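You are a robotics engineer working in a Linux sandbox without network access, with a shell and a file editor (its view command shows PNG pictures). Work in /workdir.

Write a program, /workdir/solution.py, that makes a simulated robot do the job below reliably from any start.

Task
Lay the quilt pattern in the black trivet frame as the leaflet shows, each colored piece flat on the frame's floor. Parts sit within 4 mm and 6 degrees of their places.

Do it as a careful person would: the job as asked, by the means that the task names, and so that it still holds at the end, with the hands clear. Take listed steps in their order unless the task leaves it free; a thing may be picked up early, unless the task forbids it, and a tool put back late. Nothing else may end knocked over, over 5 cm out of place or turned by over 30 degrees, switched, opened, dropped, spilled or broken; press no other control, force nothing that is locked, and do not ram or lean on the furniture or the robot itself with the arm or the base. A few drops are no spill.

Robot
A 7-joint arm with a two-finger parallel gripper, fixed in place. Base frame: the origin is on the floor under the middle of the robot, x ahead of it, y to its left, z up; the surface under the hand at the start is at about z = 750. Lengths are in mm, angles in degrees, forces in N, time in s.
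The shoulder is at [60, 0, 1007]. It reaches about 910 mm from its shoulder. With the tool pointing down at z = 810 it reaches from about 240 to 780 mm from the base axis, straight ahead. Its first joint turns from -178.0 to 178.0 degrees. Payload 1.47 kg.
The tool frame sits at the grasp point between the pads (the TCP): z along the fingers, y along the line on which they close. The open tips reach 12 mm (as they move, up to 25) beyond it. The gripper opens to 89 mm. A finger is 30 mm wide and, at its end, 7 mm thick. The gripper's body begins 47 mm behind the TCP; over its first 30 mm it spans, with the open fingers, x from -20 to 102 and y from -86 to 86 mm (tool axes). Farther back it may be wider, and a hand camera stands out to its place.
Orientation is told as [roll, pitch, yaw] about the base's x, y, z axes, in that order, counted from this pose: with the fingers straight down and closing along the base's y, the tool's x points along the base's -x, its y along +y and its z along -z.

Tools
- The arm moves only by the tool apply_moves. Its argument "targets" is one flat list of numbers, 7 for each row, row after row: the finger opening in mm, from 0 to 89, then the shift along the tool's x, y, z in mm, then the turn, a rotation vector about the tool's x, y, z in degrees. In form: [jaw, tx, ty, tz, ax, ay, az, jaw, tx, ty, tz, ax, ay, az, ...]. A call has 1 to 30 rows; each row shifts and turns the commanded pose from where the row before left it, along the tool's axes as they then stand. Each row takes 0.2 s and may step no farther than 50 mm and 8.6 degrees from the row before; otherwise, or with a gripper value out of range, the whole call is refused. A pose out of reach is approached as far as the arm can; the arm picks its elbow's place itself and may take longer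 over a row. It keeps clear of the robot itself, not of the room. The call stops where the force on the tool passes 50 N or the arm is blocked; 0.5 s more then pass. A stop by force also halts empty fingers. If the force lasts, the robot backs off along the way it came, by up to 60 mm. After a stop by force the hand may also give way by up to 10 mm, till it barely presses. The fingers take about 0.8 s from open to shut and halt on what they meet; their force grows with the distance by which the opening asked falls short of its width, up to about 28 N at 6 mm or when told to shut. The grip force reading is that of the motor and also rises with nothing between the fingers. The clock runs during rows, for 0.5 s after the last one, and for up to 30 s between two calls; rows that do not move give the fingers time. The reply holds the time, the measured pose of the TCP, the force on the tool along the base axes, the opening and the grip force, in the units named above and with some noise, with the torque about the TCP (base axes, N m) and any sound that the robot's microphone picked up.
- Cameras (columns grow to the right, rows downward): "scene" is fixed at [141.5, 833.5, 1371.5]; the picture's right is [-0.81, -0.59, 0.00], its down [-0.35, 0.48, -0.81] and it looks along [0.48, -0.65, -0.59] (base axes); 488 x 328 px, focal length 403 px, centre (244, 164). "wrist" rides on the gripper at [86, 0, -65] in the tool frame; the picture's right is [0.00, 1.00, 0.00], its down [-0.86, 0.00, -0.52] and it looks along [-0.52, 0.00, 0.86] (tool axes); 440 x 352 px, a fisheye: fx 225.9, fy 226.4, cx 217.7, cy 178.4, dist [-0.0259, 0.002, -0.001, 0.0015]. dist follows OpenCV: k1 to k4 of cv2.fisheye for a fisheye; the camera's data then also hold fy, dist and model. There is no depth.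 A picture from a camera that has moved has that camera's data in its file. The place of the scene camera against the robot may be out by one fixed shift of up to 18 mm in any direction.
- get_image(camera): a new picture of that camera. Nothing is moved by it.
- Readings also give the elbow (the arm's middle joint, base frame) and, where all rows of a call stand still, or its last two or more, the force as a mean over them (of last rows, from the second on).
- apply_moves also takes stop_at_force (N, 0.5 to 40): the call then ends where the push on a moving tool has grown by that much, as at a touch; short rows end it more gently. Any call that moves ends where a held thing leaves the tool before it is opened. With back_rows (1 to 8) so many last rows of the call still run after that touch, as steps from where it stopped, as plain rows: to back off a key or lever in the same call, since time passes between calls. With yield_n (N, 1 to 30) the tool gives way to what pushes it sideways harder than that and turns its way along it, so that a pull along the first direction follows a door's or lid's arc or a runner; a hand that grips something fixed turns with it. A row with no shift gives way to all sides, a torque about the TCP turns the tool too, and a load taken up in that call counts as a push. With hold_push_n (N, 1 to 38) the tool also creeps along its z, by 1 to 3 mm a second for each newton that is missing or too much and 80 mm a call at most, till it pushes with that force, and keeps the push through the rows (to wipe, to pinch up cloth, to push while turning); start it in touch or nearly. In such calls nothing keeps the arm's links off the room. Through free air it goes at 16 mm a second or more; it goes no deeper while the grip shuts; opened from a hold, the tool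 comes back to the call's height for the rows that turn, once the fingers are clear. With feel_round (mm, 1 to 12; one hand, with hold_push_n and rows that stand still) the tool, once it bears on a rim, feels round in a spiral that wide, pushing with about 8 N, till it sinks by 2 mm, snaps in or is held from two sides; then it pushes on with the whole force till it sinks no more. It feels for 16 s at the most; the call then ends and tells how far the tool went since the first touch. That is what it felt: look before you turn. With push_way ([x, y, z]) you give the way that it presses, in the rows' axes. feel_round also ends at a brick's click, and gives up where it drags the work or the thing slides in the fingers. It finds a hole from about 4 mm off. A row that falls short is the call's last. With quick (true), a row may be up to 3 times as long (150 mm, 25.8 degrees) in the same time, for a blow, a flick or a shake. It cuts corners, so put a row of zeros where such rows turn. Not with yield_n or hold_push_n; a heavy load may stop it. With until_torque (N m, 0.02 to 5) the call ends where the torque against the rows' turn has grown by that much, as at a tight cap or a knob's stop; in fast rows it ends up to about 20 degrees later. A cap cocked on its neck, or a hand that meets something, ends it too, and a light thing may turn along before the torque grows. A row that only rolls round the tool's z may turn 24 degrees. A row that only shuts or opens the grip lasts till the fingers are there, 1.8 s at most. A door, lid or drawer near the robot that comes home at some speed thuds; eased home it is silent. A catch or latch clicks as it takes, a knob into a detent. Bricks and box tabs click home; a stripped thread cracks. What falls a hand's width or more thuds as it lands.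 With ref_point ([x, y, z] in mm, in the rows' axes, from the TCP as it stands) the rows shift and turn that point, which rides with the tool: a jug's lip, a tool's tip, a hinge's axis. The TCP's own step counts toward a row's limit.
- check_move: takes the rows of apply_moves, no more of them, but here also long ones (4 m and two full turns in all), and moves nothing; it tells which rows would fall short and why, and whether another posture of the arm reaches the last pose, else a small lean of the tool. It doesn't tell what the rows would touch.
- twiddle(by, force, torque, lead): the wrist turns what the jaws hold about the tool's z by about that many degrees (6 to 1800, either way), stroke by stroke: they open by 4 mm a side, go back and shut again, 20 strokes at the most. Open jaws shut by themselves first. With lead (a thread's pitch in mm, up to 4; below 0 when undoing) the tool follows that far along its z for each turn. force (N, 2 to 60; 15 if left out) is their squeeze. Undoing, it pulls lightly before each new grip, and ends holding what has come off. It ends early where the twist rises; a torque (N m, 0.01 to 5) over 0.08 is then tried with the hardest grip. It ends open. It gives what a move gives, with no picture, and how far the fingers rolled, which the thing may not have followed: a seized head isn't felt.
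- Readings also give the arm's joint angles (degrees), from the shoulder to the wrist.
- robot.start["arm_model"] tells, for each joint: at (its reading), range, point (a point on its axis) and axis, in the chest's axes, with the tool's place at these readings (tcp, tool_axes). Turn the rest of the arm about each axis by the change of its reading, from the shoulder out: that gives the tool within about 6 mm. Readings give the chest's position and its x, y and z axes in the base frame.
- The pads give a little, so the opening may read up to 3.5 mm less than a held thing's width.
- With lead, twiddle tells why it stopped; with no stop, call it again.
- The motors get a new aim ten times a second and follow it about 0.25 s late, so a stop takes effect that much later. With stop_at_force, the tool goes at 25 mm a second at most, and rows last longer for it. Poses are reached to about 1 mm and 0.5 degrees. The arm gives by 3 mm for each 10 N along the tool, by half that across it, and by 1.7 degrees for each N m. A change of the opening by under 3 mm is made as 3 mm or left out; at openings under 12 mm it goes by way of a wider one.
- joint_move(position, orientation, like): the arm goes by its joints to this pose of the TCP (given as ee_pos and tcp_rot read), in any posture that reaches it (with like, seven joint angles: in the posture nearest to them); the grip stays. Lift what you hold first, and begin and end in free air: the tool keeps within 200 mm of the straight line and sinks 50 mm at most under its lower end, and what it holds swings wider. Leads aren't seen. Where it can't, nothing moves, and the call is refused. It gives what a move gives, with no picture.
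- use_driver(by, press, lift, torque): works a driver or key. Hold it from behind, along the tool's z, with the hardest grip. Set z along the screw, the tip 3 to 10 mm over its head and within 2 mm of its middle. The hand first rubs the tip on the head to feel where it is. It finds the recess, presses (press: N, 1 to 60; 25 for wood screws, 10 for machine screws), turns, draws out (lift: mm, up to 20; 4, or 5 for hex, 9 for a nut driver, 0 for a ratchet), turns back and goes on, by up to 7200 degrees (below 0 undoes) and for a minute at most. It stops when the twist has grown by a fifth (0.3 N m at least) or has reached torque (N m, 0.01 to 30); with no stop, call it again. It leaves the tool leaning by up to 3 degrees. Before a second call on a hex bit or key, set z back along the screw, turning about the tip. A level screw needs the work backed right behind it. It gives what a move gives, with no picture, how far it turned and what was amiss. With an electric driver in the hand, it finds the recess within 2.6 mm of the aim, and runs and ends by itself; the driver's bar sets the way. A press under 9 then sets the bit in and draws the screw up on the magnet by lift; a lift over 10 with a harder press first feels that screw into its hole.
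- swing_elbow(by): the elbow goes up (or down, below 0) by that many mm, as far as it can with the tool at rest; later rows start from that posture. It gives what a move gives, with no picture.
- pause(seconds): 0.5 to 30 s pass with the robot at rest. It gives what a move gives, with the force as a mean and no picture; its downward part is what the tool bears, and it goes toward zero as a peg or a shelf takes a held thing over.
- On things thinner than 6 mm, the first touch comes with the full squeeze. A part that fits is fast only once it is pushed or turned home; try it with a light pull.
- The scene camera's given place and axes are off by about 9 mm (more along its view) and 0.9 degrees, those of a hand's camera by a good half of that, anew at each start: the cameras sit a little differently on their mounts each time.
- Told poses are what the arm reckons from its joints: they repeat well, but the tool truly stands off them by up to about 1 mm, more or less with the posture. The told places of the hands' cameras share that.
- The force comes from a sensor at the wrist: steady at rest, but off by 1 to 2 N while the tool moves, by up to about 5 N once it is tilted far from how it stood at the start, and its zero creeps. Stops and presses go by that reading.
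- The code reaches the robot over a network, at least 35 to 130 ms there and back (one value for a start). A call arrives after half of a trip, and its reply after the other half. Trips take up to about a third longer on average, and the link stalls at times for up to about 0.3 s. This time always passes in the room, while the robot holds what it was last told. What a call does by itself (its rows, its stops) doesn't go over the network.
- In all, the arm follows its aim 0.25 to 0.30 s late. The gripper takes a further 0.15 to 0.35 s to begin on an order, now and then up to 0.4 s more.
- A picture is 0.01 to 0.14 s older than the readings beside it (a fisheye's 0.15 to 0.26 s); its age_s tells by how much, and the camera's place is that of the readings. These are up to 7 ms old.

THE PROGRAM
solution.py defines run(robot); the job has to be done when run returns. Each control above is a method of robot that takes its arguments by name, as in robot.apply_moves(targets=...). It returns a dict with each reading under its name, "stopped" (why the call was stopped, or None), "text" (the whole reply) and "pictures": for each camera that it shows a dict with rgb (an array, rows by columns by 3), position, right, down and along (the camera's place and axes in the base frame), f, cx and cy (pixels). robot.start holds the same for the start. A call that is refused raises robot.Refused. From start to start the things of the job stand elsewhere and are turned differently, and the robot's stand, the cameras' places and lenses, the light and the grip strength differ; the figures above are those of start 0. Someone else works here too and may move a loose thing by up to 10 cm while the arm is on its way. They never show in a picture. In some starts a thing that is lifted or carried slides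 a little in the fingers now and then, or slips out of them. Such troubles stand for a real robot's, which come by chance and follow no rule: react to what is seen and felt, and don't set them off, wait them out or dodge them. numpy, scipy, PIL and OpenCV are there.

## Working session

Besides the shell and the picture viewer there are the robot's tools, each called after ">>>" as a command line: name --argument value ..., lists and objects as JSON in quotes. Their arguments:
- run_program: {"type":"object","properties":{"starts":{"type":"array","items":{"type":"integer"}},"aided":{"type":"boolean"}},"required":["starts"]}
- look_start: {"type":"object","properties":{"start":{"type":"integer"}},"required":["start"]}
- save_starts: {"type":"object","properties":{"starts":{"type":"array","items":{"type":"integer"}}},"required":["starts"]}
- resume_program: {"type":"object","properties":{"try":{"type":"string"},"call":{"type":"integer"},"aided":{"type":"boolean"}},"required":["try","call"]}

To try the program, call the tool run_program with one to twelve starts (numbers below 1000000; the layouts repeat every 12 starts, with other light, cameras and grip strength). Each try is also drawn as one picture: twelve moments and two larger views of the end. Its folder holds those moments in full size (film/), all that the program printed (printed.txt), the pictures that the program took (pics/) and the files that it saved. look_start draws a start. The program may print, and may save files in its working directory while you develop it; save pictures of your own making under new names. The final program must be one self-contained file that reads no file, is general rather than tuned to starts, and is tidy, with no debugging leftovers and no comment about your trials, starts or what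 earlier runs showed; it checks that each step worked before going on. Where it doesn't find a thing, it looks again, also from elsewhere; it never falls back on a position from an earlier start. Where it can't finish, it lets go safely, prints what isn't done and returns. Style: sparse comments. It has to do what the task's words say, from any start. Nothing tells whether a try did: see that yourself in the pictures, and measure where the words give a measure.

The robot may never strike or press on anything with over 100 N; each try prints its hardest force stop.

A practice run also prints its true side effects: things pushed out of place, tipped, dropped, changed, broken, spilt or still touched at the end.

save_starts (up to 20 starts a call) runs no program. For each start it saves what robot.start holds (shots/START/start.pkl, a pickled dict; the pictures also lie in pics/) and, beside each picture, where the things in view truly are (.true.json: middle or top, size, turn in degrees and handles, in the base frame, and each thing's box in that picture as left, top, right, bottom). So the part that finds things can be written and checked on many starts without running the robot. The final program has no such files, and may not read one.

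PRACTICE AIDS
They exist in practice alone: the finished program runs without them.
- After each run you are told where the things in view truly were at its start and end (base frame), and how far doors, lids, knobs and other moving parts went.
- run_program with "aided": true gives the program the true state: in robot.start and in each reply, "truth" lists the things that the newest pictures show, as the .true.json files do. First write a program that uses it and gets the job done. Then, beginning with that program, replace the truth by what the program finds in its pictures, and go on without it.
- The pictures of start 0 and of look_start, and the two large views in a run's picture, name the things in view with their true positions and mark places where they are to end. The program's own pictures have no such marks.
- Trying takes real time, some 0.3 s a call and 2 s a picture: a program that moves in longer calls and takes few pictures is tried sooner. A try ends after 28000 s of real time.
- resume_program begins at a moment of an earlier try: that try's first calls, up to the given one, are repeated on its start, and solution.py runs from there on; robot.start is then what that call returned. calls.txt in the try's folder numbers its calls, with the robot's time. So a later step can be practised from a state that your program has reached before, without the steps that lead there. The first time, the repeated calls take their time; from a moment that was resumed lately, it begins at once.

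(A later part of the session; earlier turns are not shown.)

```bash
cd /workdir && cat src/g_job.py
```

```text
CARRY = TABLE + 80


class Job:
    def __init__(self, robot):
        self.arm, self.pieces = Arm(robot), pattern()
        self.frame, self.boards, self.leaflet = None, [], []
        self.piece = self.held = None

    def boxes(self, *but):
        return [p.box for p in self.pieces if p.box is not None and p not in but]

    def obstacles(self, *but):
        frame = frame_parts(self.frame) if self.frame else []
        return self.boards + self.leaflet + frame + self.boxes(*but)

    def in_frame(self, point):
        return self.frame is not None and np.abs(self.frame.local(point)[:2]).max() < INNER + 2

    def clear(self, waypoints):
        obstacles, load = self.obstacles(), skin(self.held, 12) if self.held else None
        for a, b in zip(waypoints, waypoints[1:]):
            for p, R in between(a, b, 30):
                if reach_left(p, R) < 1 or radius(p) < 250 or room((p, R), self.arm.jaw, obstacles) < 6:
                    return False
                if self.held and gap(p + load @ R.T, obstacles) < 6:
                    return False
        return True

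    def travel(self, goal, rest=2):
        """Goes from free air to free air, by way of higher and nearer poses if the straight line isn't clear."""
        def drawn_in(pose, most, z):
            p = polar(min(radius(pose[0]), most), azimuth(pose[0]), max(pose[0][2], z))
            return p, pose[1]

        start = self.arm.aim
        routes = [[goal]] + [[drawn_in(start, most, z), drawn_in(goal, most, z), goal]
                             for most, z in ((900, CARRY + 10), (620, CARRY + 10), (520, CARRY + 50))]
        route = next((r for r in routes if self.clear([start] + r)), routes[-1])
        return self.arm.go(*route, rest=rest)

    def open(self, jaw):
        """Sets the opening for the next move, unless a piece is held."""
        if self.held is None:
            self.arm.jaw = float(jaw)

    def look_from(self, pose):
        self.travel(pose)
        return self.arm.look()

    def views(self, point, yaw, height, apart):
        """Two poses that see a point from either side of a line through it, leaning out if it is far."""
        obstacles, base = self.obstacles(), np.array([*point[:2], TABLE + height])
        spins = sorted(((yaw - azimuth(point) + k) % 360 for k in (0, 180)), key=lambda a: abs(a - 180))
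        options = [(0, spin, 30) for spin in spins + [180]] + [(28, 180, back) for back in range(50, 300, 15)]
        for outward, spin, back in options:
            R = posed(base, outward, spin)[1]
            poses = [(base - unit(R[:, 0] * [1, 1, 0]) * back + R[:, 1] * side, R) for side in (-apart, apart)]
            if all(reachable(*pose) and room(pose, self.arm.jaw, obstacles) > 10 for pose in poses):
                return sorted(poses, key=lambda pose: norm(pose[0] - self.arm.aim[0]))
        return [posed(polar(330, azimuth(point) + side, base[2])) for side in (-8, 8)]

    def look_at(self, point, yaw, height=85, apart=42):
        self.open(30)
        return [self.look_from(pose) for pose in self.views(point, yaw, height, apart)]

    def sweep(self, shift=0.0):
        self.open(89)
        far = [(590, 28, angle) for angle in (-30, -12, 6, 24, 42)]
        near = [(470, 0, angle) for angle in (46, 26, 6, -14, -34)]
        return [self.look_from(posed(polar(r + shift, angle + shift / 5, TABLE + 205), outward))
                for r, outward, angle in far + near]

    def tidy_posture(self):
        """The arm's own choice of posture creeps; this brings the elbow back up."""
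        joints = self.arm.reading["joint angles"]
        if abs(joints[2]) > 50 or abs(joints[4]) > 70:
            pose = posed(polar(430, azimuth(self.arm.aim[0]), TABLE + 230))
            self.travel(pose)
            log('  posture', joints)
            self.arm.unfold(pose)

    def place_frame(self, frame):
        """Takes a new pose of the frame, along with what lies in it."""
        old = self.frame or frame_at(frame.c, -90)
        frame = frame_at(frame.c, old.yaw + wrap(frame.yaw - old.yaw, 90))
        for piece in self.pieces:
            if piece.box is not None and self.in_frame(piece.box.c):
                piece.box = piece.box.seen_from(old.c, old.R).carried(frame.c, frame.R)
        self.frame = frame

    def calibrate(self):
        """Finds the camera's mount from views of the empty frame; False if the frame moved meanwhile."""
        self.arm.camera.error = np.zeros(6)
        shots = [self.look_from(posed(self.frame.c + [-20, 0, 150]))]
        self.place_frame(spot_frame(shots, self.frame.c[:2], (130, 130)))
        # Offset from the frame, then the tool's spin, pitch and roll.
        views = [((-45, 55, 95), 180, 0, 0), ((-20, 0, 80), 180, 0, 25), ((-10, 0, 85), 105, 0, 0), ((0, 30, 85), 90, 32, 0),
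                 ((10, 0, 100), 35, 20, 0), ((-45, -55, 95), 180, 0, 0), ((-20, 0, 80), 180, 0, -25), ((-10, 0, 85), 255, 0, 0),
                 ((0, -30, 85), 270, 32, 0), ((0, 0, 120), 325, 0, 0)]
        for offset, spin, pitch, roll in views:
            p, R = posed(self.frame.c + offset, 0, spin)
            pose = (p, R @ turn(Y * pitch) @ turn(X * roll))
            if reachable(*pose) and room(pose, self.arm.jaw, self.obstacles()) > 15:
                shots.append(self.look_from(pose))
        frame, share = fit_frame(self.frame, shots, calibrate=True, reaches=(20, 14, 8, 5, 2.5, 2, 1.5, 1.5))
        self.place_frame(frame)
        log('calibrated', share, self.arm.camera.error.round(2), self.frame.c.round(1), round(self.frame.yaw, 1))
        return share > 0.6

    def study(self):
        """Finds the frame, the leaflet, the boards and the pieces."""
        self.arm.unfold(posed(polar(430, 0, 1000)))
        for attempt in range(4):
            shots = self.sweep(-15 * attempt)
            self.leaflet = find_leaflet(shots)
            self.place_frame(spot_frame(shots, TABLE_MIDDLE, (280, 480), self.leaflet))
            if self.calibrate() or self.calibrate():
                self.take_stock(shots)
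                return True
        return False

    def take_stock(self, shots, wanted=None):
        self.leaflet = find_leaflet(shots) or self.leaflet
        self.boards = find_boards(shots)
        self.refresh(shots, TABLE_MIDDLE, TABLE_EXTENT, wanted)

    def track_frame(self, shots):
        """Follows the frame in these pictures, also if it has been moved."""
        laid = [p for p in self.pieces if p.laid]
        others = self.boxes(*laid) + [self.held.carried(s.p, s.R) for s in shots if self.held]
        frame, share = fit_frame(self.frame, shots, laid, others)
        if share < 0.7:
            guess = spot_frame(shots, self.frame.c[:2], (130, 130))
            guess = frame_at(guess.c, self.frame.yaw + wrap(guess.yaw - self.frame.yaw, 90))
            frame, share = max((frame, share), fit_frame(guess, shots, laid, others), key=lambda fit: fit[1])
        log('  frame %.2f' % share, (frame.c - self.frame.c)[:2].round(1), round(frame.yaw - self.frame.yaw, 2), end='')
        if share > 0.55:
            self.place_frame(frame)
        return share > 0.55

    def find_frame(self):
        """Looks for the frame from higher up, then all over the table."""
        if self.track_frame(self.look_at(self.frame.c, azimuth(self.frame.c), 170, 50)):
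            return True
        self.place_frame(spot_frame(self.sweep(), TABLE_MIDDLE, (280, 480), self.leaflet))
        return self.track_frame(self.look_at(self.frame.c, azimuth(self.frame.c), 130, 50))

    def refresh(self, shots, middle, extent, wanted=None):
        """Looks anew for the wanted piece, for lost ones and for those whose poses the pictures deny."""
        def stale(piece):
            if piece.box is None or piece is wanted:
                return True
            near = closest(shots, piece.box, 2)
            return len(near) > 1 and overlap(piece.box, piece.colour, near, self.obstacles(piece))[0] < 0.4

        loose = [p for p in self.pieces if not p.laid and p is not self.piece]
        for colour in dict.fromkeys(p.colour for p in loose if stale(p)):
            group = [p for p in loose if p.colour == colour and (stale(p) or len(closest(shots, p.box, 3)) > 2)]
            self.assign(group, shots, middle, extent, wanted)

    def assign(self, group, shots, middle, extent, wanted):
        """Gives pieces of one colour the poses that together explain the pictures best."""
        colour, others = group[0].colour, self.obstacles(*group)
        fixed = [p.box for p in self.pieces if p.box and p not in group and (p.laid or p.colour == colour)]
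        hiding = self.leaflet + [p.box.grown(2.5) for p in self.pieces if p.box in fixed and p.colour == colour]
        found = sightings(group, shots, middle, extent, hiding, others, wanted)
        for piece in group:
            near = closest(shots, piece.box, 4) if piece.box else []
            if len(near) > 1:
                found.append((piece, *judge(piece.box, colour, near, others), near))
        options = {piece: [(1.05, None, 0, [])] for piece in group}
        for piece, score, box, near in found:
            if apart(box, fixed):
                options[piece].append((score - 0.4 * doubt(box, colour, near, hiding, others), box, score, near))
        choices = [choice for choice in itertools.product(*options.values())
                   if all(apart(a[1], [b[1]]) for a, b in itertools.combinations(choice, 2) if a[1] and b[1])]
        for piece, (worth, box, score, near) in zip(group, max(choices, key=lambda c: sum(o[0] for o in c))):
            if box:
                levels = (FLOOR, FLOOR + THICK) if self.in_frame(box.c) else (0, 8)
                box = settled(score, box, colour, near, others, np.add(levels, TABLE))
            piece.score, piece.box = worth, box
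            log('   see', piece, '%.2f' % worth, box and (box.c.round(1), round(box.yaw), round(box.tilt)), [round(float(o[0]), 2) for o in options[piece][1:]])

    def locate(self, piece, around):
        """Looks at a piece from close by, searching further afield if it isn't there."""
        for attempt in range(6):
            if piece.box is None and around is None:
                shots = self.sweep(10 - 10 * attempt)
                self.track_frame(closest(shots, self.frame, 2) or shots)
                self.take_stock(shots, piece)
                if piece.box is None:
                    continue
            known = piece.box is not None
            middle = piece.box.c if known else around
            if known:
                shots = self.look_at(middle, piece.box.yaw + 35 * attempt)
            else:
                shots = self.look_at(middle, azimuth(middle), 170, 50)
            if self.frame.distance(middle) < 60:
                self.track_frame(shots)
            self.refresh(shots, middle[:2], (190, 190), piece)
            around = None
            if known and piece.box and norm(piece.box.c - middle) < 35 and piece.score > 1.45 - 0.12 * attempt:
                return True
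        return False

    def pick(self, piece, grasp):
        """Takes the piece and lifts it; False if that failed."""
        arm = self.arm
        self.open(grasp.jaw)
        if not self.travel(backed(grasp.pose, 36)):
            return False
        filled, stray = overlap(piece.box, piece.colour, [arm.look()], self.obstacles(piece))
        log('pick', piece, 'true', grasp.true, grasp.aligned, 'lean', attitude(*grasp.pose)[0].round(), round(attitude(*grasp.pose)[1]), 'jaw', round(grasp.jaw), 'fill %.2f %.2f' % (filled, stray))
        if filled < 0.7 or stray > 0.3:
            return False
        if not (arm.go(backed(grasp.pose, 17), step=12) and arm.go(grasp.pose, step=3.5, stop_at_force=5)
                and arm.correct(grasp.pose, stop_at_force=5)):
            log('  blocked', (arm.pose[0] - grasp.pose[0]).round(1), arm.reading['stopped'])
            arm.go(backed(arm.aim, 40), step=15)
            return False
        width, pose = arm.grip(0), arm.pose
        held = squeezed(piece.box, pose)
        log('  width', width, 'err', (pose[0] - grasp.pose[0]).round(1), arm.reading['contact_force'], 'held', held.c.round(1))
        if not -4.5 < width - grasp.width < 2:
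            arm.grip(max(grasp.jaw, width + 6))
            arm.go(backed(arm.aim, 40), step=15)
            return False
        self.piece, self.held, piece.box = piece, held, None
        low = held.carried(*pose)
        lift = CARRY - 40 - min(low.c[2] - low.rise, pose[0][2] - 35)
        arm.go(raised(arm.aim, 8), step=4)
        up = raised(arm.aim, max(lift - 8, 10))
        arm.go(up if reachable(*up, spare=1) else backed(arm.aim, 45), step=15)
        return self.still_held()

    def still_held(self):
        if self.arm.reading["stopped"]:
            self.arm.follow([], rest=2)
        if self.arm.width < 6:
            log('  LOST at', self.arm.pose[0].round(), self.arm.reading['clock'])
            self.piece = self.held = None
        return self.held is not None

    def see_held(self, shot):
        """Measures how the piece lies between the pads; False if it has slid too far to be laid."""
        def fit(slide, pitch, play, **options):
            box = self.held.carried(X * slide, np.eye(3)).stepped([0, 0, 0, 0, pitch, 0]).carried(shot.p, shot.R)
            box, edges = fit_box(box, colour, [shot], [], (4 * play, 0.5, play, 0.5, 1.5 * play, 0.5), **options)
            return edges + overlap(box, colour, [shot], [])[0], box

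        colour = self.piece.colour
        score, box = fit(0, 0, 1, reaches=(2.5, 2, 1.5))
        if score < 1.5:
            wider = max((fit(slide, pitch, 4) for slide in (-10, 0, 10) for pitch in (-10, 0, 10)), key=lambda f: f[0])
            log('  WIDER %.2f %.2f' % (score, wider[0]))
            score, box = wider if wider[0] > score + 0.3 else (score, box)
        log('  held %.2f' % score, squared(box.seen_from(shot.p, shot.R)).offset_from(self.held).round(1))
        self.held = squared(box.seen_from(shot.p, shot.R))
        if self.piece.roomy:
            fits = self.bite() < THICK - 1 and abs(self.held.c[0]) < self.held.half[0] - 17
        else:
            fits = self.bite() < 7
        return fits and score > 1.3 and self.held.tilt < 5 and self.bite() > 2

    def bite(self):
        """How far the finger ends reach down the held piece's sides."""
        return THICK / 2 - self.held.local(Z * tip_length(self.arm.width))[2]

    def let_go(self, jaw):
        self.piece.box = upright(self.held.carried(*self.arm.pose))
        self.piece = self.held = None
        self.arm.grip(jaw, rest=2)
        self.arm.go(backed(self.arm.aim, 18), step=6)

    def set_down(self, roll_over=False):
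        """Puts the piece on a bare part of the table, to be taken again."""
        arm, jaw = self.arm, 2 * np.abs(self.held.R[1]) @ self.held.half + (4 if roll_over else 8)
        near = (arm.aim[0] + self.frame.c) / 2
        pose = plan_set_down(self.held, near, self.obstacles(), jaw, roll_over)
        pose = pose or plan_set_down(self.held, near, [], jaw, False)
        self.travel(raised(pose, 40), rest=0)
        if self.still_held():
            arm.go(raised(pose, 14), step=12)
            arm.go(raised(pose, -8), step=2, stop_at_force=3)
            log('  set down', roll_over, pose[0].round(), (arm.pose[0] - pose[0]).round(1), arm.reading['contact_force'], arm.reading['joint angles'])
            arm.shift(Z * 1.2)
            self.let_go(jaw)
            arm.go(raised(backed(arm.aim, 20), 25), step=20)

    def goal(self, piece):
        """The piece's place, turned so that the camera is on the side away from the robot."""
        home = piece.home(self.frame)
        turns = (0, 90, 180, 270) if piece.half[0] == piece.half[1] else (0, 180)
        boxes = [Box(home.c, home.R @ rz(a), home.half) for a in turns]
        return min(boxes, key=lambda box: abs(attitude(*holding(box, self.held))[1] - 180))

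    def hover(self, piece, height):
        """Holds the piece over its place and checks on the frame and on the grip."""
        for _ in range(4):
            before = self.goal(piece)
            self.travel(raised(holding(before, self.held), height))
            if not self.still_held():
                return False
            shot = self.arm.look()
            firm = self.see_held(shot)
            if not self.track_frame([shot]):
                if not (self.find_frame() and self.still_held()):
                    return False
            elif norm(self.goal(piece).c - before.c) < 12:
                return firm
        return False

    def insert(self, piece, attempt):
        """One end goes in first and is slid home; then the piece is levelled and lowered. False if it caught."""
        arm, goal, (length, width, _) = self.arm, self.goal(piece), piece.half
        square, k = length == width, self.pieces.index(piece)
        last, other = (goal.local(self.pieces[k - back].home(self.frame).c) for back in (1, 2))
        end, side = np.where((last + other)[:2] > 0, 1, -1) if square else \
            (1 if last[0] > 0 else -1, -np.sign(goal.local(self.frame.c)[1]))
        end, side = end * (-1) ** attempt, side * (-1) ** (attempt * square)

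        def barrier(x):
            wall = np.abs(self.frame.local(goal.world(X * x))[:2]).max() > INNER - 2
            return RIM - FLOOR if wall else THICK

        low, high = barrier(end * length), barrier(-end * length)
        pitch = max(np.degrees(np.arctan((high - low + 6) / (2 * length))), 1.0)
        pivot = np.array([end * length, side * width * square, 3 - THICK / 2])
        tilt = np.array([-side * pitch * square, end * pitch, 0])

        def pose(along, across, z, share):
            R = goal.R @ turn(tilt * share)
            corner = goal.world(pivot + [end * along, side * across, z])
            return holding(Box(corner - R @ pivot, R, goal.half), self.held)

        def reached():
            return (goal.local(self.held.carried(*arm.pose).world(pivot)) - pivot) * [end, side, 1]

        bottom = 0 if piece.roomy else self.bite()
        state = [-2.5, -18 if piece.roomy else -2.5, max(low - 3.3, bottom + 1.3), 1]
        above, inside = pose(*state[:2], THICK + 3 + 3 * square, 1), pose(*state)
        arm.go(above, step=6)
        arm.correct(above, within=0.7)
        zero = np.array(arm.reading["contact_force"])
        if not (arm.go(inside, step=2.5, stop_at_force=4) and arm.correct(inside, stop_at_force=4)):
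            log('  CAUGHT going in', reached().round(1), arm.reading['stopped'])
            return False
        bias = arm.aim[0] - inside[0], arm.aim[1] @ inside[1].T

        def move(force=12, step=2.5):
            p, R = pose(*state)
            done = arm.go((p + bias[0], bias[1] @ R), step=step, stop_at_force=force)
            log('     ', np.round(state, 1), done, reached().round(1), (goal.R.T @ (zero - arm.reading["contact_force"]) * [end, side, -1]).round(1))
            return done

        for axis in range(1 + square):
            for state[axis] in np.arange(1.2, 6, 0.8):
                if not move():
                    return False
                push = (zero - arm.reading["contact_force"]) @ goal.R[:, axis] * (end, side)[axis]
                if push > 2.2:
                    break
            state[axis] -= push / 5
        state[2:] = min(state[2], max(high - 4, bottom + 1.3)), 0
        if not move():
            return False
        state[:3] = state[0] - 0.5, state[1] - 0.5 * square, bottom - 2
        move(5, 2)
        if reached()[2] > bottom + 2.5:
            return False
        return arm.shift(Z * (0.3 if piece.roomy else 1.0))

    def lay(self, piece, tried):
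        """Puts the held piece into the frame, or back on the table if it won't go."""
        self.held = squared(self.held)
        for attempt in range(tried, tried + 3):
            if not (self.hover(piece, 55) and self.hover(piece, 24)):
                break
            if self.insert(piece, attempt) and self.still_held():
                self.let_go(2 * piece.half[1] + 5)
                piece.box = Box([*piece.box.c[:2], TABLE + FLOOR + THICK / 2], rz(piece.box.yaw), piece.half)
                return True
            self.arm.shift(Z * 30, step=6)
            if not self.still_held():
                break
        if self.held:
            self.set_down()
        return False

    def drag(self, piece, way):
        """Presses the shut fingers lightly on the piece and draws it along; gives the height that they end at."""
        arm, pose = self.arm, plan_press(piece.box, way, self.obstacles(piece))
        if pose is None:
            log('  NO PRESS')
            return np.inf
        self.open(0)
        if norm(arm.aim[0] - pose[0]) > 30:
            self.travel(backed(pose, 25))
        arm.go(raised(pose, 7), step=8, rest=3)
        arm.correct(raised(pose, 7), within=0.7)
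        zero, top = arm.reading["contact_force"][2], np.inf
        if not arm.shift(-Z * 12, step=1.5, stop_at_force=3):
            for _ in range(3):
                lack = 4.0 - (arm.reading["contact_force"][2] - zero)
                if lack < 0.8 or not arm.shift(-Z * min(lack / 3, 1.3)):
                    break
            log('  press', (arm.pose[0] - pose[0]).round(1), arm.reading['contact_force'], 'way', way.round(1), end='')
            arm.shift(way, step=3, stop_at_force=14)
            log(' ->', (arm.pose[0] - pose[0] - way).round(1), arm.reading['contact_force'])
            top = arm.pose[0][2] + (hand_points(0)[0] @ arm.pose[1][2]).min()
        arm.shift(Z * 6, step=3)
        arm.go(raised(backed(arm.aim, 25), 15), step=20)
        return top

    def in_slot(self, piece):
        home, box = piece.home(self.frame), piece.box
        along, across, up = np.abs(home.local(box.c))
        return along < 7 and across < 30 and up < 9 and box.tilt < 35 \
            and abs(wrap(box.yaw - home.yaw, 90 if piece.half[0] == piece.half[1] else 180)) < 12

    def seat(self, piece, tolerance):
        """Draws a piece that lies in its slot home against its neighbour, and checks it by touch and sight."""
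        home, box, flush = piece.home(self.frame), piece.box, TABLE + FLOOR + THICK
        inward = np.sign(home.local(self.frame.c)[1].round())
        way = (home.c - box.c) * [1, 1, 0]
        if box.c[2] + box.rise > flush + 3:
            way += 3 * unit(box.R[:, 2] * [1, 1, 0])
        else:
            way = home.R[:, 1] * (way @ home.R[:, 1] - 4.5 * inward)
        top = self.drag(piece, way)
        piece.box = home
        shots = self.look_at(home.c, home.yaw, 80, 32)
        if self.track_frame(shots):
            home = piece.home(self.frame)
            piece.score, piece.box = levelled(home, piece.colour, shots, self.obstacles(piece), TABLE + FLOOR)
            along, across, _, _, _, twist = piece.box.offset_from(home)
            opening = across * inward + abs(np.radians(twist)) * piece.half[0]
            piece.laid = piece.score > 1.25 and top < flush + 1 and opening < tolerance and np.hypot(along, across) < 3.2
            log('  laid', piece, piece.laid, 'score %.2f along %.1f across %.1f twist %.1f open %.1f top %.1f' % (piece.score, along, across * inward, twist, opening, top - flush), 't', self.arm.reading['clock'])

    def do(self, piece):
        around, misses, nudges, tried = None, 0, 0, 0
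        for _ in range(14):
            self.tidy_posture()
            if not self.locate(piece, around):
                break
            around, obstacles = piece.box.c, self.obstacles(piece)
            if self.in_slot(piece) and nudges < 2:
                nudges += 1
                self.seat(piece, 1.2 + 0.6 * nudges)
            else:
                grasp = plan_grasp(piece.box, DEEP if piece.roomy else SHALLOW, obstacles, misses % 3 * 5)
                misses += 1
                if grasp is None or misses % 4 == 0:
                    log('SHOVE', piece)
                    self.drag(piece, plan_shove(piece.box, obstacles))
                elif self.pick(piece, grasp):
                    if not grasp.true:
                        self.set_down(grasp.aligned)
                    elif self.lay(piece, tried):
                        self.seat(piece, 1.2)
                    around, misses, nudges, tried = self.arm.pose[0], 0, 0, tried + grasp.true
            if piece.laid:
                break
        return piece.laid

    def check_quilt(self):
        shots = self.look_at(self.frame.c, azimuth(self.frame.c), 140, 45)
        if self.track_frame(shots) or self.find_frame():
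            for piece in self.pieces:
                filled = overlap(piece.home(self.frame), piece.colour, shots, self.obstacles(piece))[0]
                log('  check', piece, '%.2f' % filled)
                piece.laid = piece.laid and filled > 0.6

    def withdraw(self):
        if self.held:
            self.set_down()
        self.open(60)
        self.travel(posed(polar(400, azimuth(self.arm.aim[0]), TABLE + 230)))


def run(robot):
    job = Job(robot)
    try:
        if job.study() and all(job.do(piece) for piece in job.pieces):
            job.check_quilt()
    except robot.Refused as refusal:
        print("A move was refused:", refusal)
    job.withdraw()
    missing = [str(piece) for piece in job.pieces if not piece.laid]
    print("Not laid: " + ", ".join(missing) if missing else "The quilt is laid.")
```

```bash
cd /workdir && cat src/e_pieces.py src/d_find.py
```

```text
WIDE, SLACK = 16.0, 0.4


class Piece:
    """`place` is its middle in the frame, `way` the heading of its length there, `box` where it was last seen.

    Beside a roomy piece's place the frame is still empty enough for the fingers.
    """

    def __init__(self, colour, length, width, place, way):
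        self.colour, self.half = colour, np.array([length, width, THICK]) / 2
        self.place, self.way = np.array([*place, FLOOR + THICK / 2]), way
        self.place[1 - way // 90] += SLACK * np.sign(place[1 - way // 90])
        self.roomy = colour not in ("yellow", "red")
        self.box, self.score, self.laid = None, 0.0, False

    def __str__(self):
        return f"{self.colour} {2 * self.half[0]:.0f} mm piece"

    def home(self, frame):
        return Box(frame.world(self.place), frame.R @ rz(self.way), self.half)


def pattern():
    """The leaflet's pieces in its order, from the outside in; x is its right and y its top."""
    pieces = []
    for k, colour in enumerate(COLOURS[:8]):
        length, out = 152 - WIDE * k, 68 - WIDE * (k // 2)
        if k % 2 == 0:
            places = (0, out), (-out, -8)
        else:
            places = (8, -out), (out, 0)
        pieces += [Piece(colour, length, WIDE, places[0], 0), Piece(colour, length - WIDE, WIDE, places[1], 90)]
    return pieces + [Piece("red", 24, 24, (0, 0), 0)]


def upright(box):
    """The same cuboid with its z axis up, or with its y axis up if it lies on its side."""
    k = 2 if abs(box.R[2, 2]) > 0.3 else 1
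    return box if box.R[2, k] > 0 else Box(box.c, box.R * [1, -1, -1], box.half)


def judge(box, colour, shots, others, sigma=(8, 8, 6, 15, 10, 15), **options):
    box, edges = fit_box(box, colour, shots, others, sigma, **options)
    filled, stray = overlap(box, colour, shots, others)
    return edges + filled - 1.5 * stray - 0.1 * max(0, TABLE - 2 - (box.c[2] - box.rise)), upright(box)


def doubt(box, colour, shots, hiding, others):
    """How far the pictures are from showing the colour up to both ends of the box and no farther."""
    local = np.array(list(itertools.product(box.half[0] + [-9, -6, -3, 5, 8, 11], (-4, 0, 4), (-3, 0, 3))))
    inside, total = local[:, 0] < box.half[0], 0
    for points in (box.world(local), box.world(-local)):
        right = count = 0
        for shot in shots:
            past = shot.sees(points, hiding) & (box.grown(1.5).entry(shot.eye, points - shot.eye) == np.inf)
            seen = np.array([inside & shot.sees(points, others), ~inside & past])
            shown = sample(shot.mask(colour).astype(np.float32), shot.project(points)) > 0.5
            right, count = right + (seen & (shown == inside)).sum(1), count + seen.sum(1)
        total += 1 - ((right + 0.5) / (count + 1)).min()
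    return total


def levelled(box, colour, shots, others, level, **options):
    """The best pose near the box that lies level on a surface of that height."""
    k = 1 + int(np.abs(box.R[2, 1:]).argmax())
    box = Box([*box.c[:2], level + box.half[k]], rz(box.yaw) @ turn(X * 90 * (k == 1)), box.half)
    sigma = np.full(6, 0.02)
    sigma[[0, 3 - k, 3 + k]] = 5
    return judge(box, colour, shots, others, sigma, **options)


def settled(score, box, colour, shots, others, levels):
    """Prefers a pose that lies level on one of these heights where the pictures allow it."""
    level = min(levels, key=lambda z: abs(z + 7 - box.c[2]))
    flat = levelled(box, colour, shots, others, level, reaches=(2.5, 2, 1.5))
    return flat[1] if flat[0] > score - 0.12 else box


def closest(shots, box, count):
    """The pictures that show most of a box's length, the nearest first."""
    line = box.world(np.outer(np.linspace(-1, 1, 5), X * box.half[0]))
    ranked = [(s.sees(line, border=12).sum(), -norm(s.eye - box.c), k) for k, s in enumerate(shots)]
    return [shots[k] for seen, _, k in sorted(ranked, reverse=True)[:count] if seen > 2]


def hull(shots, colour, guess, others):
    """Middle, heading and pitch of the space round a guess that every picture sees in the colour."""
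    axes = [np.arange(-h, h + 1, 2.5) for h in guess.half + [8, 5, 0]]
    local = np.stack(np.meshgrid(*axes), -1).reshape(-1, 3)
    points, yes, no = guess.world(local), 0, 0
    for shot in shots:
        seen = in_view(shot, points, others)
        shown = sample(opened(shot.mask(colour), 3).astype(np.float32), shot.project(points)) > 0.5
        yes, no = yes + (seen & shown), no + (seen & ~shown)
    local = local[(yes > 1) & (yes > 4 * no)]
    if len(local) < 30:
        return None
    yaw, pitch = np.degrees(np.arctan(np.polyfit(local[:, 0], local[:, 1:], 1)[0])) * (guess.half[0] > 26)
    return guess.world(local.mean(0)), guess.yaw + yaw, -pitch


def best_pose(piece, point, yaw, pitch, shots, others):
    """Tries the ways in which a piece can lie, flat, on its side or propped on an edge."""
    starts = [(0, pitch, roll) for roll in (0, 90, 35, -35)]
    if piece.half[0] < 30:
        starts += [(0, pitch + sign * 350 / piece.half[0] / 1.3, roll) for sign in (1, -1) for roll in (0, 90)]
    if piece.half[0] < 13:
        starts += [(0, pitch, roll) for pitch in (18, -18) for roll in (22, -22)] + [(90, 0, 0), (90, 0, 90), (0, 90, 0), (90, 90, 0)]
    boxes = [Box(point, rz(yaw + spin) @ turn(Y * pitch) @ turn(X * roll), piece.half) for spin, pitch, roll in starts]
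    return max((judge(box, piece.colour, shots, others) for box in boxes), key=lambda fit: fit[0])


def sightings(pieces, shots, middle, extent, hiding, others, wanted=None):
    """Scored poses, each with its pictures, for pieces of one colour, from every patch of it that the pictures agree on."""
    colour, found, mask = pieces[0].colour, [], False
    for z in (13, 24):
        grid, share, count = top_view(shots, lambda s: opened(s.mask(colour), 3), middle, extent, TABLE + z, hiding)
        mask = mask | opened((share > 0.6) & (count > 1), 3)
    for xy, yaw, length, width in blobs(grid, mask, 110):
        guess = Box([*xy, TABLE + 19], rz(yaw), [length / 2, width / 2, 27])
        near = closest(shots, guess, 4)
        solid = hull(near, colour, guess, hiding) if width < 60 and length < 190 else None
        for piece in pieces if solid else []:
            lack = 2 * piece.half[0] - length
            shifts = [0] if -26 < lack < 22 else []
            if piece is wanted and 14 < lack < piece.half[0] * 1.5:
                shifts += [-lack / 2, lack / 2]
            for shift in shifts:
                point = solid[0] + rz(solid[1]) @ turn(Y * solid[2]) @ X * shift
                found.append((piece, *best_pose(piece, point, *solid[1:], near, others), near))
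    return found


CELL = 2.0
FLOOR, RIM, INNER, OUTER = 6.0, 12.0, 76.5, 85.0


def in_view(shot, points, others):
    """A quicker `sees` for many points, which leaves out flat angles too."""
    seen = (sample(shot.unmasked, (shot.project(points) - 1) / 3) > 0.99) & (unit(shot.eye - points)[..., 2] > 0.45)
    for box in others:
        seen[seen] = ~box.blocks(shot.eye, points[seen])
    return seen


def top_view(shots, image, middle, extent, z, others=()):
    """Grid points at height z, the mean of image(shot) at each, and how many pictures see it."""
    axes = [m + np.arange(-e, e + 1, CELL) for m, e in zip(middle, extent)]
    grid = np.stack(np.meshgrid(*axes, [z], indexing="ij"), -1)[:, :, 0]
    total = count = 0
    for shot in shots:
        seen = in_view(shot, grid, others)
        total, count = total + seen * sample(image(shot).astype(np.float32), shot.project(grid)), count + seen
    return grid, total / np.maximum(count, 1), count


def blobs(grid, mask, least):
    """Bounding rectangles (middle, heading, length, width) of a top view's patches of at least that area."""
    count, labels, stats, _ = cv2.connectedComponentsWithStats(mask.astype(np.uint8))
    for k in range(1, count):
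        if stats[k, cv2.CC_STAT_AREA] * CELL ** 2 >= least:
            middle, (a, b), angle = cv2.minAreaRect(grid[labels == k][:, :2].astype(np.float32))
            yield np.array(middle), angle + (90 if b > a else 0), max(a, b) + CELL, min(a, b) + CELL


def opened(mask, size):
    return cv2.morphologyEx(mask.astype(np.uint8), cv2.MORPH_OPEN, np.ones((size, size), np.uint8))


def frame_at(xy, yaw):
    """The frame's own axes have their origin on the table under its middle."""
    return Box([xy[0], xy[1], TABLE], rz(yaw), [OUTER, OUTER, RIM])


def frame_parts(frame):
    wall = span((INNER, OUTER - 1), (1 - OUTER, OUTER - 1), (0, RIM))
    floor = span((-INNER, INNER), (-INNER, INNER), (0, FLOOR))
    return [floor.carried(frame.c, frame.R)] + [wall.carried(frame.c, frame.R @ rz(90 * k)) for k in range(4)]


def spot_frame(shots, middle, extent, others=()):
    """The best match of a square border, dark or in the outer logs' colours, with lighter table around it."""
    def dark(shot):
        value = np.where(shot.mask("grey"), np.clip((0.68 - shot.light) / 0.15, -1, 1), -1)
        return np.where(shot.mask("purple") | shot.mask("orange"), 1, value)

    grid, value, _ = top_view(shots, dark, middle, np.add(extent, 130), TABLE + RIM, others)
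    offsets = np.stack(np.meshgrid(*[np.arange(-136, 137, CELL)] * 2, indexing="ij"), -1)
    best = (-np.inf, None)
    for yaw in range(0, 90, 3):
        ring = np.abs(offsets @ rz(yaw)[:2, :2]).max(-1)
        rim, around = (ring > 70) & (ring < 84), (ring > 86) & (ring < 96)
        kernel = (rim / rim.sum() - around / around.sum()).astype(np.float32)
        score = cv2.filter2D(value.astype(np.float32), -1, kernel, borderType=cv2.BORDER_CONSTANT)[65:-65, 65:-65]
        k = np.unravel_index(score.argmax(), score.shape)
        best = max(best, (score[k], frame_at(grid[65:, 65:][k], yaw)), key=lambda b: b[0])
    return best[1]


# Edges of the frame's wall: distance from the middle, height, range of view slopes, brighter side, least contrast.
FRAME_EDGES = [(84.45, 10.6, (-0.73, -0.04), 1, 3.0), (83.2, 12.3, (-1.7, -0.73), 1, 3.0), (84.5, 0.0, (0.1, 2.0), 1, 3.0),
               (77.2, 12.1, (-1.3, -0.35), 1, 1.2), (75.9, 6.3, (-1.3, -0.35), -1, 1.2)]


def frame_marks(shot, frame, others, reach):
    outward = np.repeat([X, Y, -X, -Y], 36, 0)
    along = np.cross(Z, outward)
    steps, eye, parts = np.arange(-reach - 2, reach + 2.1, 0.5), frame.local(shot.eye), []
    for half, z, (low, high), sign, least in FRAME_EDGES[:5 if reach < 3 else 3]:
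        points = outward * half + along * np.tile(np.linspace(5 - half, half - 5, 36), 4)[:, None] + Z * z
        view = ((eye - points) * outward).sum(1) / (eye[2] - z)
        uv, n = normals(shot, frame.world(points), along @ frame.R.T, outward @ frame.R.T)
        ok = (view > low) & (view < high) & unobscured(shot, frame.world(points), uv, n, others)
        if ok.any():
            points, uv, n = points[ok], uv[ok], n[ok]
            near = np.exp(-0.5 * (steps[3:-3] / reach) ** 2)
            shift, height = peak(sign * slope(profiles(shot.grey, uv, n, steps)), steps[3:-3], near)
            parts.append((points, uv + n * shift[:, None], n, (height > least) * (1.0 if least > 2 else 0.5)))
    empty = (np.zeros((0, 3)), np.zeros((0, 2)), np.zeros((0, 2)), np.zeros(0))
    return Marks(shot, *map(np.concatenate, zip(empty, *parts)))


def quilt_marks(shot, frame, laid, others, reach):
    """Edges of the frame and of the pieces laid in it, all in the frame's axes."""
    boxes = [piece.home(frame) for piece in laid]
    parts = [frame_marks(shot, frame, boxes + others, reach)]
    for piece, box in zip(laid, boxes):
        hiding = [b for b in boxes + frame_parts(frame)[1:] if b is not box and b.distance(box.c) < 70]
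        parts.append(piece_marks(shot, box, piece.colour, hiding + others, reach))
        parts[-1].points = frame.local(box.world(parts[-1].points))
    return Marks(shot, *(np.concatenate([getattr(m, k) for m in parts]) for k in ("points", "uv", "n", "weight")))


def fit_frame(frame, shots, laid=(), others=(), calibrate=False, reaches=(9, 5, 2.5, 2, 1.5)):
    """Fits the frame, and if asked the camera's mount; also gives the worst picture's share of edges met."""
    camera = shots[0].camera
    play = [6, 6, 6, 0.7, 0.7, 0.7] if calibrate else []
    for reach in reaches:
        marks = [quilt_marks(shot, frame, laid, list(others), reach) for shot in shots]
        weight, error = np.concatenate([m.weight for m in marks]), camera.error
        if np.count_nonzero(weight) < 20:
            return frame, 0.0

        def misses(d):
            camera.error = error + d[3:] if calibrate else error
            moved = frame_at(frame.c[:2] + d[:2], frame.yaw + d[2])
            return np.concatenate([m.misses(moved) for m in marks])

        d, spread = robust_step(misses, weight, np.r_[0, 0, 0, error[:len(play)]], [10, 10, 5] + play, 0.3 + 0.3 * reach)
        misses(d)
        frame = frame_at(frame.c[:2] + d[:2], frame.yaw + d[2])
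    shares = [np.mean((np.abs(m.misses(frame)) < 1) & (m.weight > 0)) for m in marks if len(m.weight) > 15]
    return frame, min(shares, default=0.0) * (spread[:2].max() < 1.0)


TABLE_MIDDLE, TABLE_EXTENT = (600, 90), (350, 580)


def find_boards(shots):
    grid, share, count = top_view(shots, lambda s: s.mask("board"), TABLE_MIDDLE, TABLE_EXTENT, TABLE + 8)
    mask = cv2.morphologyEx(opened((share > 0.55) & (count > 1), 4), cv2.MORPH_CLOSE, np.ones((11, 11), np.uint8))
    return [Box([*middle, TABLE + 4], rz(yaw), [length / 2, width / 2, 4])
            for middle, yaw, length, width in blobs(grid, mask, 8000)]


def find_leaflet(shots):
    """The standing leaflet as a slab, from features that neighbouring pictures see well above the table."""
    sift, features, points = cv2.SIFT_create(), [], []
    for shot in shots:
        keys, words = sift.detectAndCompute(shot.grey.astype(np.uint8), shot.camera.lit.astype(np.uint8))
        uv = np.array([k.pt for k in keys]).reshape(-1, 2)
        features.append((shot.eye, unit(sample(shot.camera.rays.astype(np.float32), uv)) @ shot.axes.T, words))
    for (eye_a, rays_a, words_a), (eye_b, rays_b, words_b) in zip(features, features[1:]):
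        if min(len(rays_a), len(rays_b)) < 2:
            continue
        for best, second in cv2.BFMatcher().knnMatch(words_a, words_b, k=2):
            rays = np.stack([rays_a[best.queryIdx], -rays_b[best.trainIdx]], 1)
            depths = np.linalg.lstsq(rays, eye_b - eye_a, rcond=None)[0]
            if best.distance < 0.85 * second.distance and depths.min() > 80 and norm(rays @ depths + eye_a - eye_b) < 3:
                points.append(eye_a + rays[:, 0] * depths[0])
    points = np.array([p for p in points if 30 < p[2] - TABLE < 400 and radius(p) < 1100]).reshape(-1, 3)
    if len(points) < 12:
        return []
    best, random = np.zeros(len(points), bool), np.random.default_rng(0)
    for a, b, c in points[random.integers(len(points), size=(1500, 3))]:
        n = unit(np.cross(b - a, c - a))
        close = np.abs((points - a) @ n) < 5
        if 0.1 < abs(n[2]) < 0.8 and close.sum() > best.sum():
            best = close
    if best.sum() < 12:
        return []
    middle = points[best].mean(0)
    n = np.linalg.svd(points[best] - middle, full_matrices=False)[2][2]
    n = n * np.sign(n[2])
    across = unit(np.cross(Z, n))
    R = np.stack([across, np.cross(n, across), n], 1)
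    sideways = (points[best] - middle) @ across
    foot = (TABLE - middle[2]) / R[2, 1]
    return [span((sideways.min() - 30, sideways.max() + 30), (foot - 5, foot + 360), (-40, 3)).carried(middle, R)]
```

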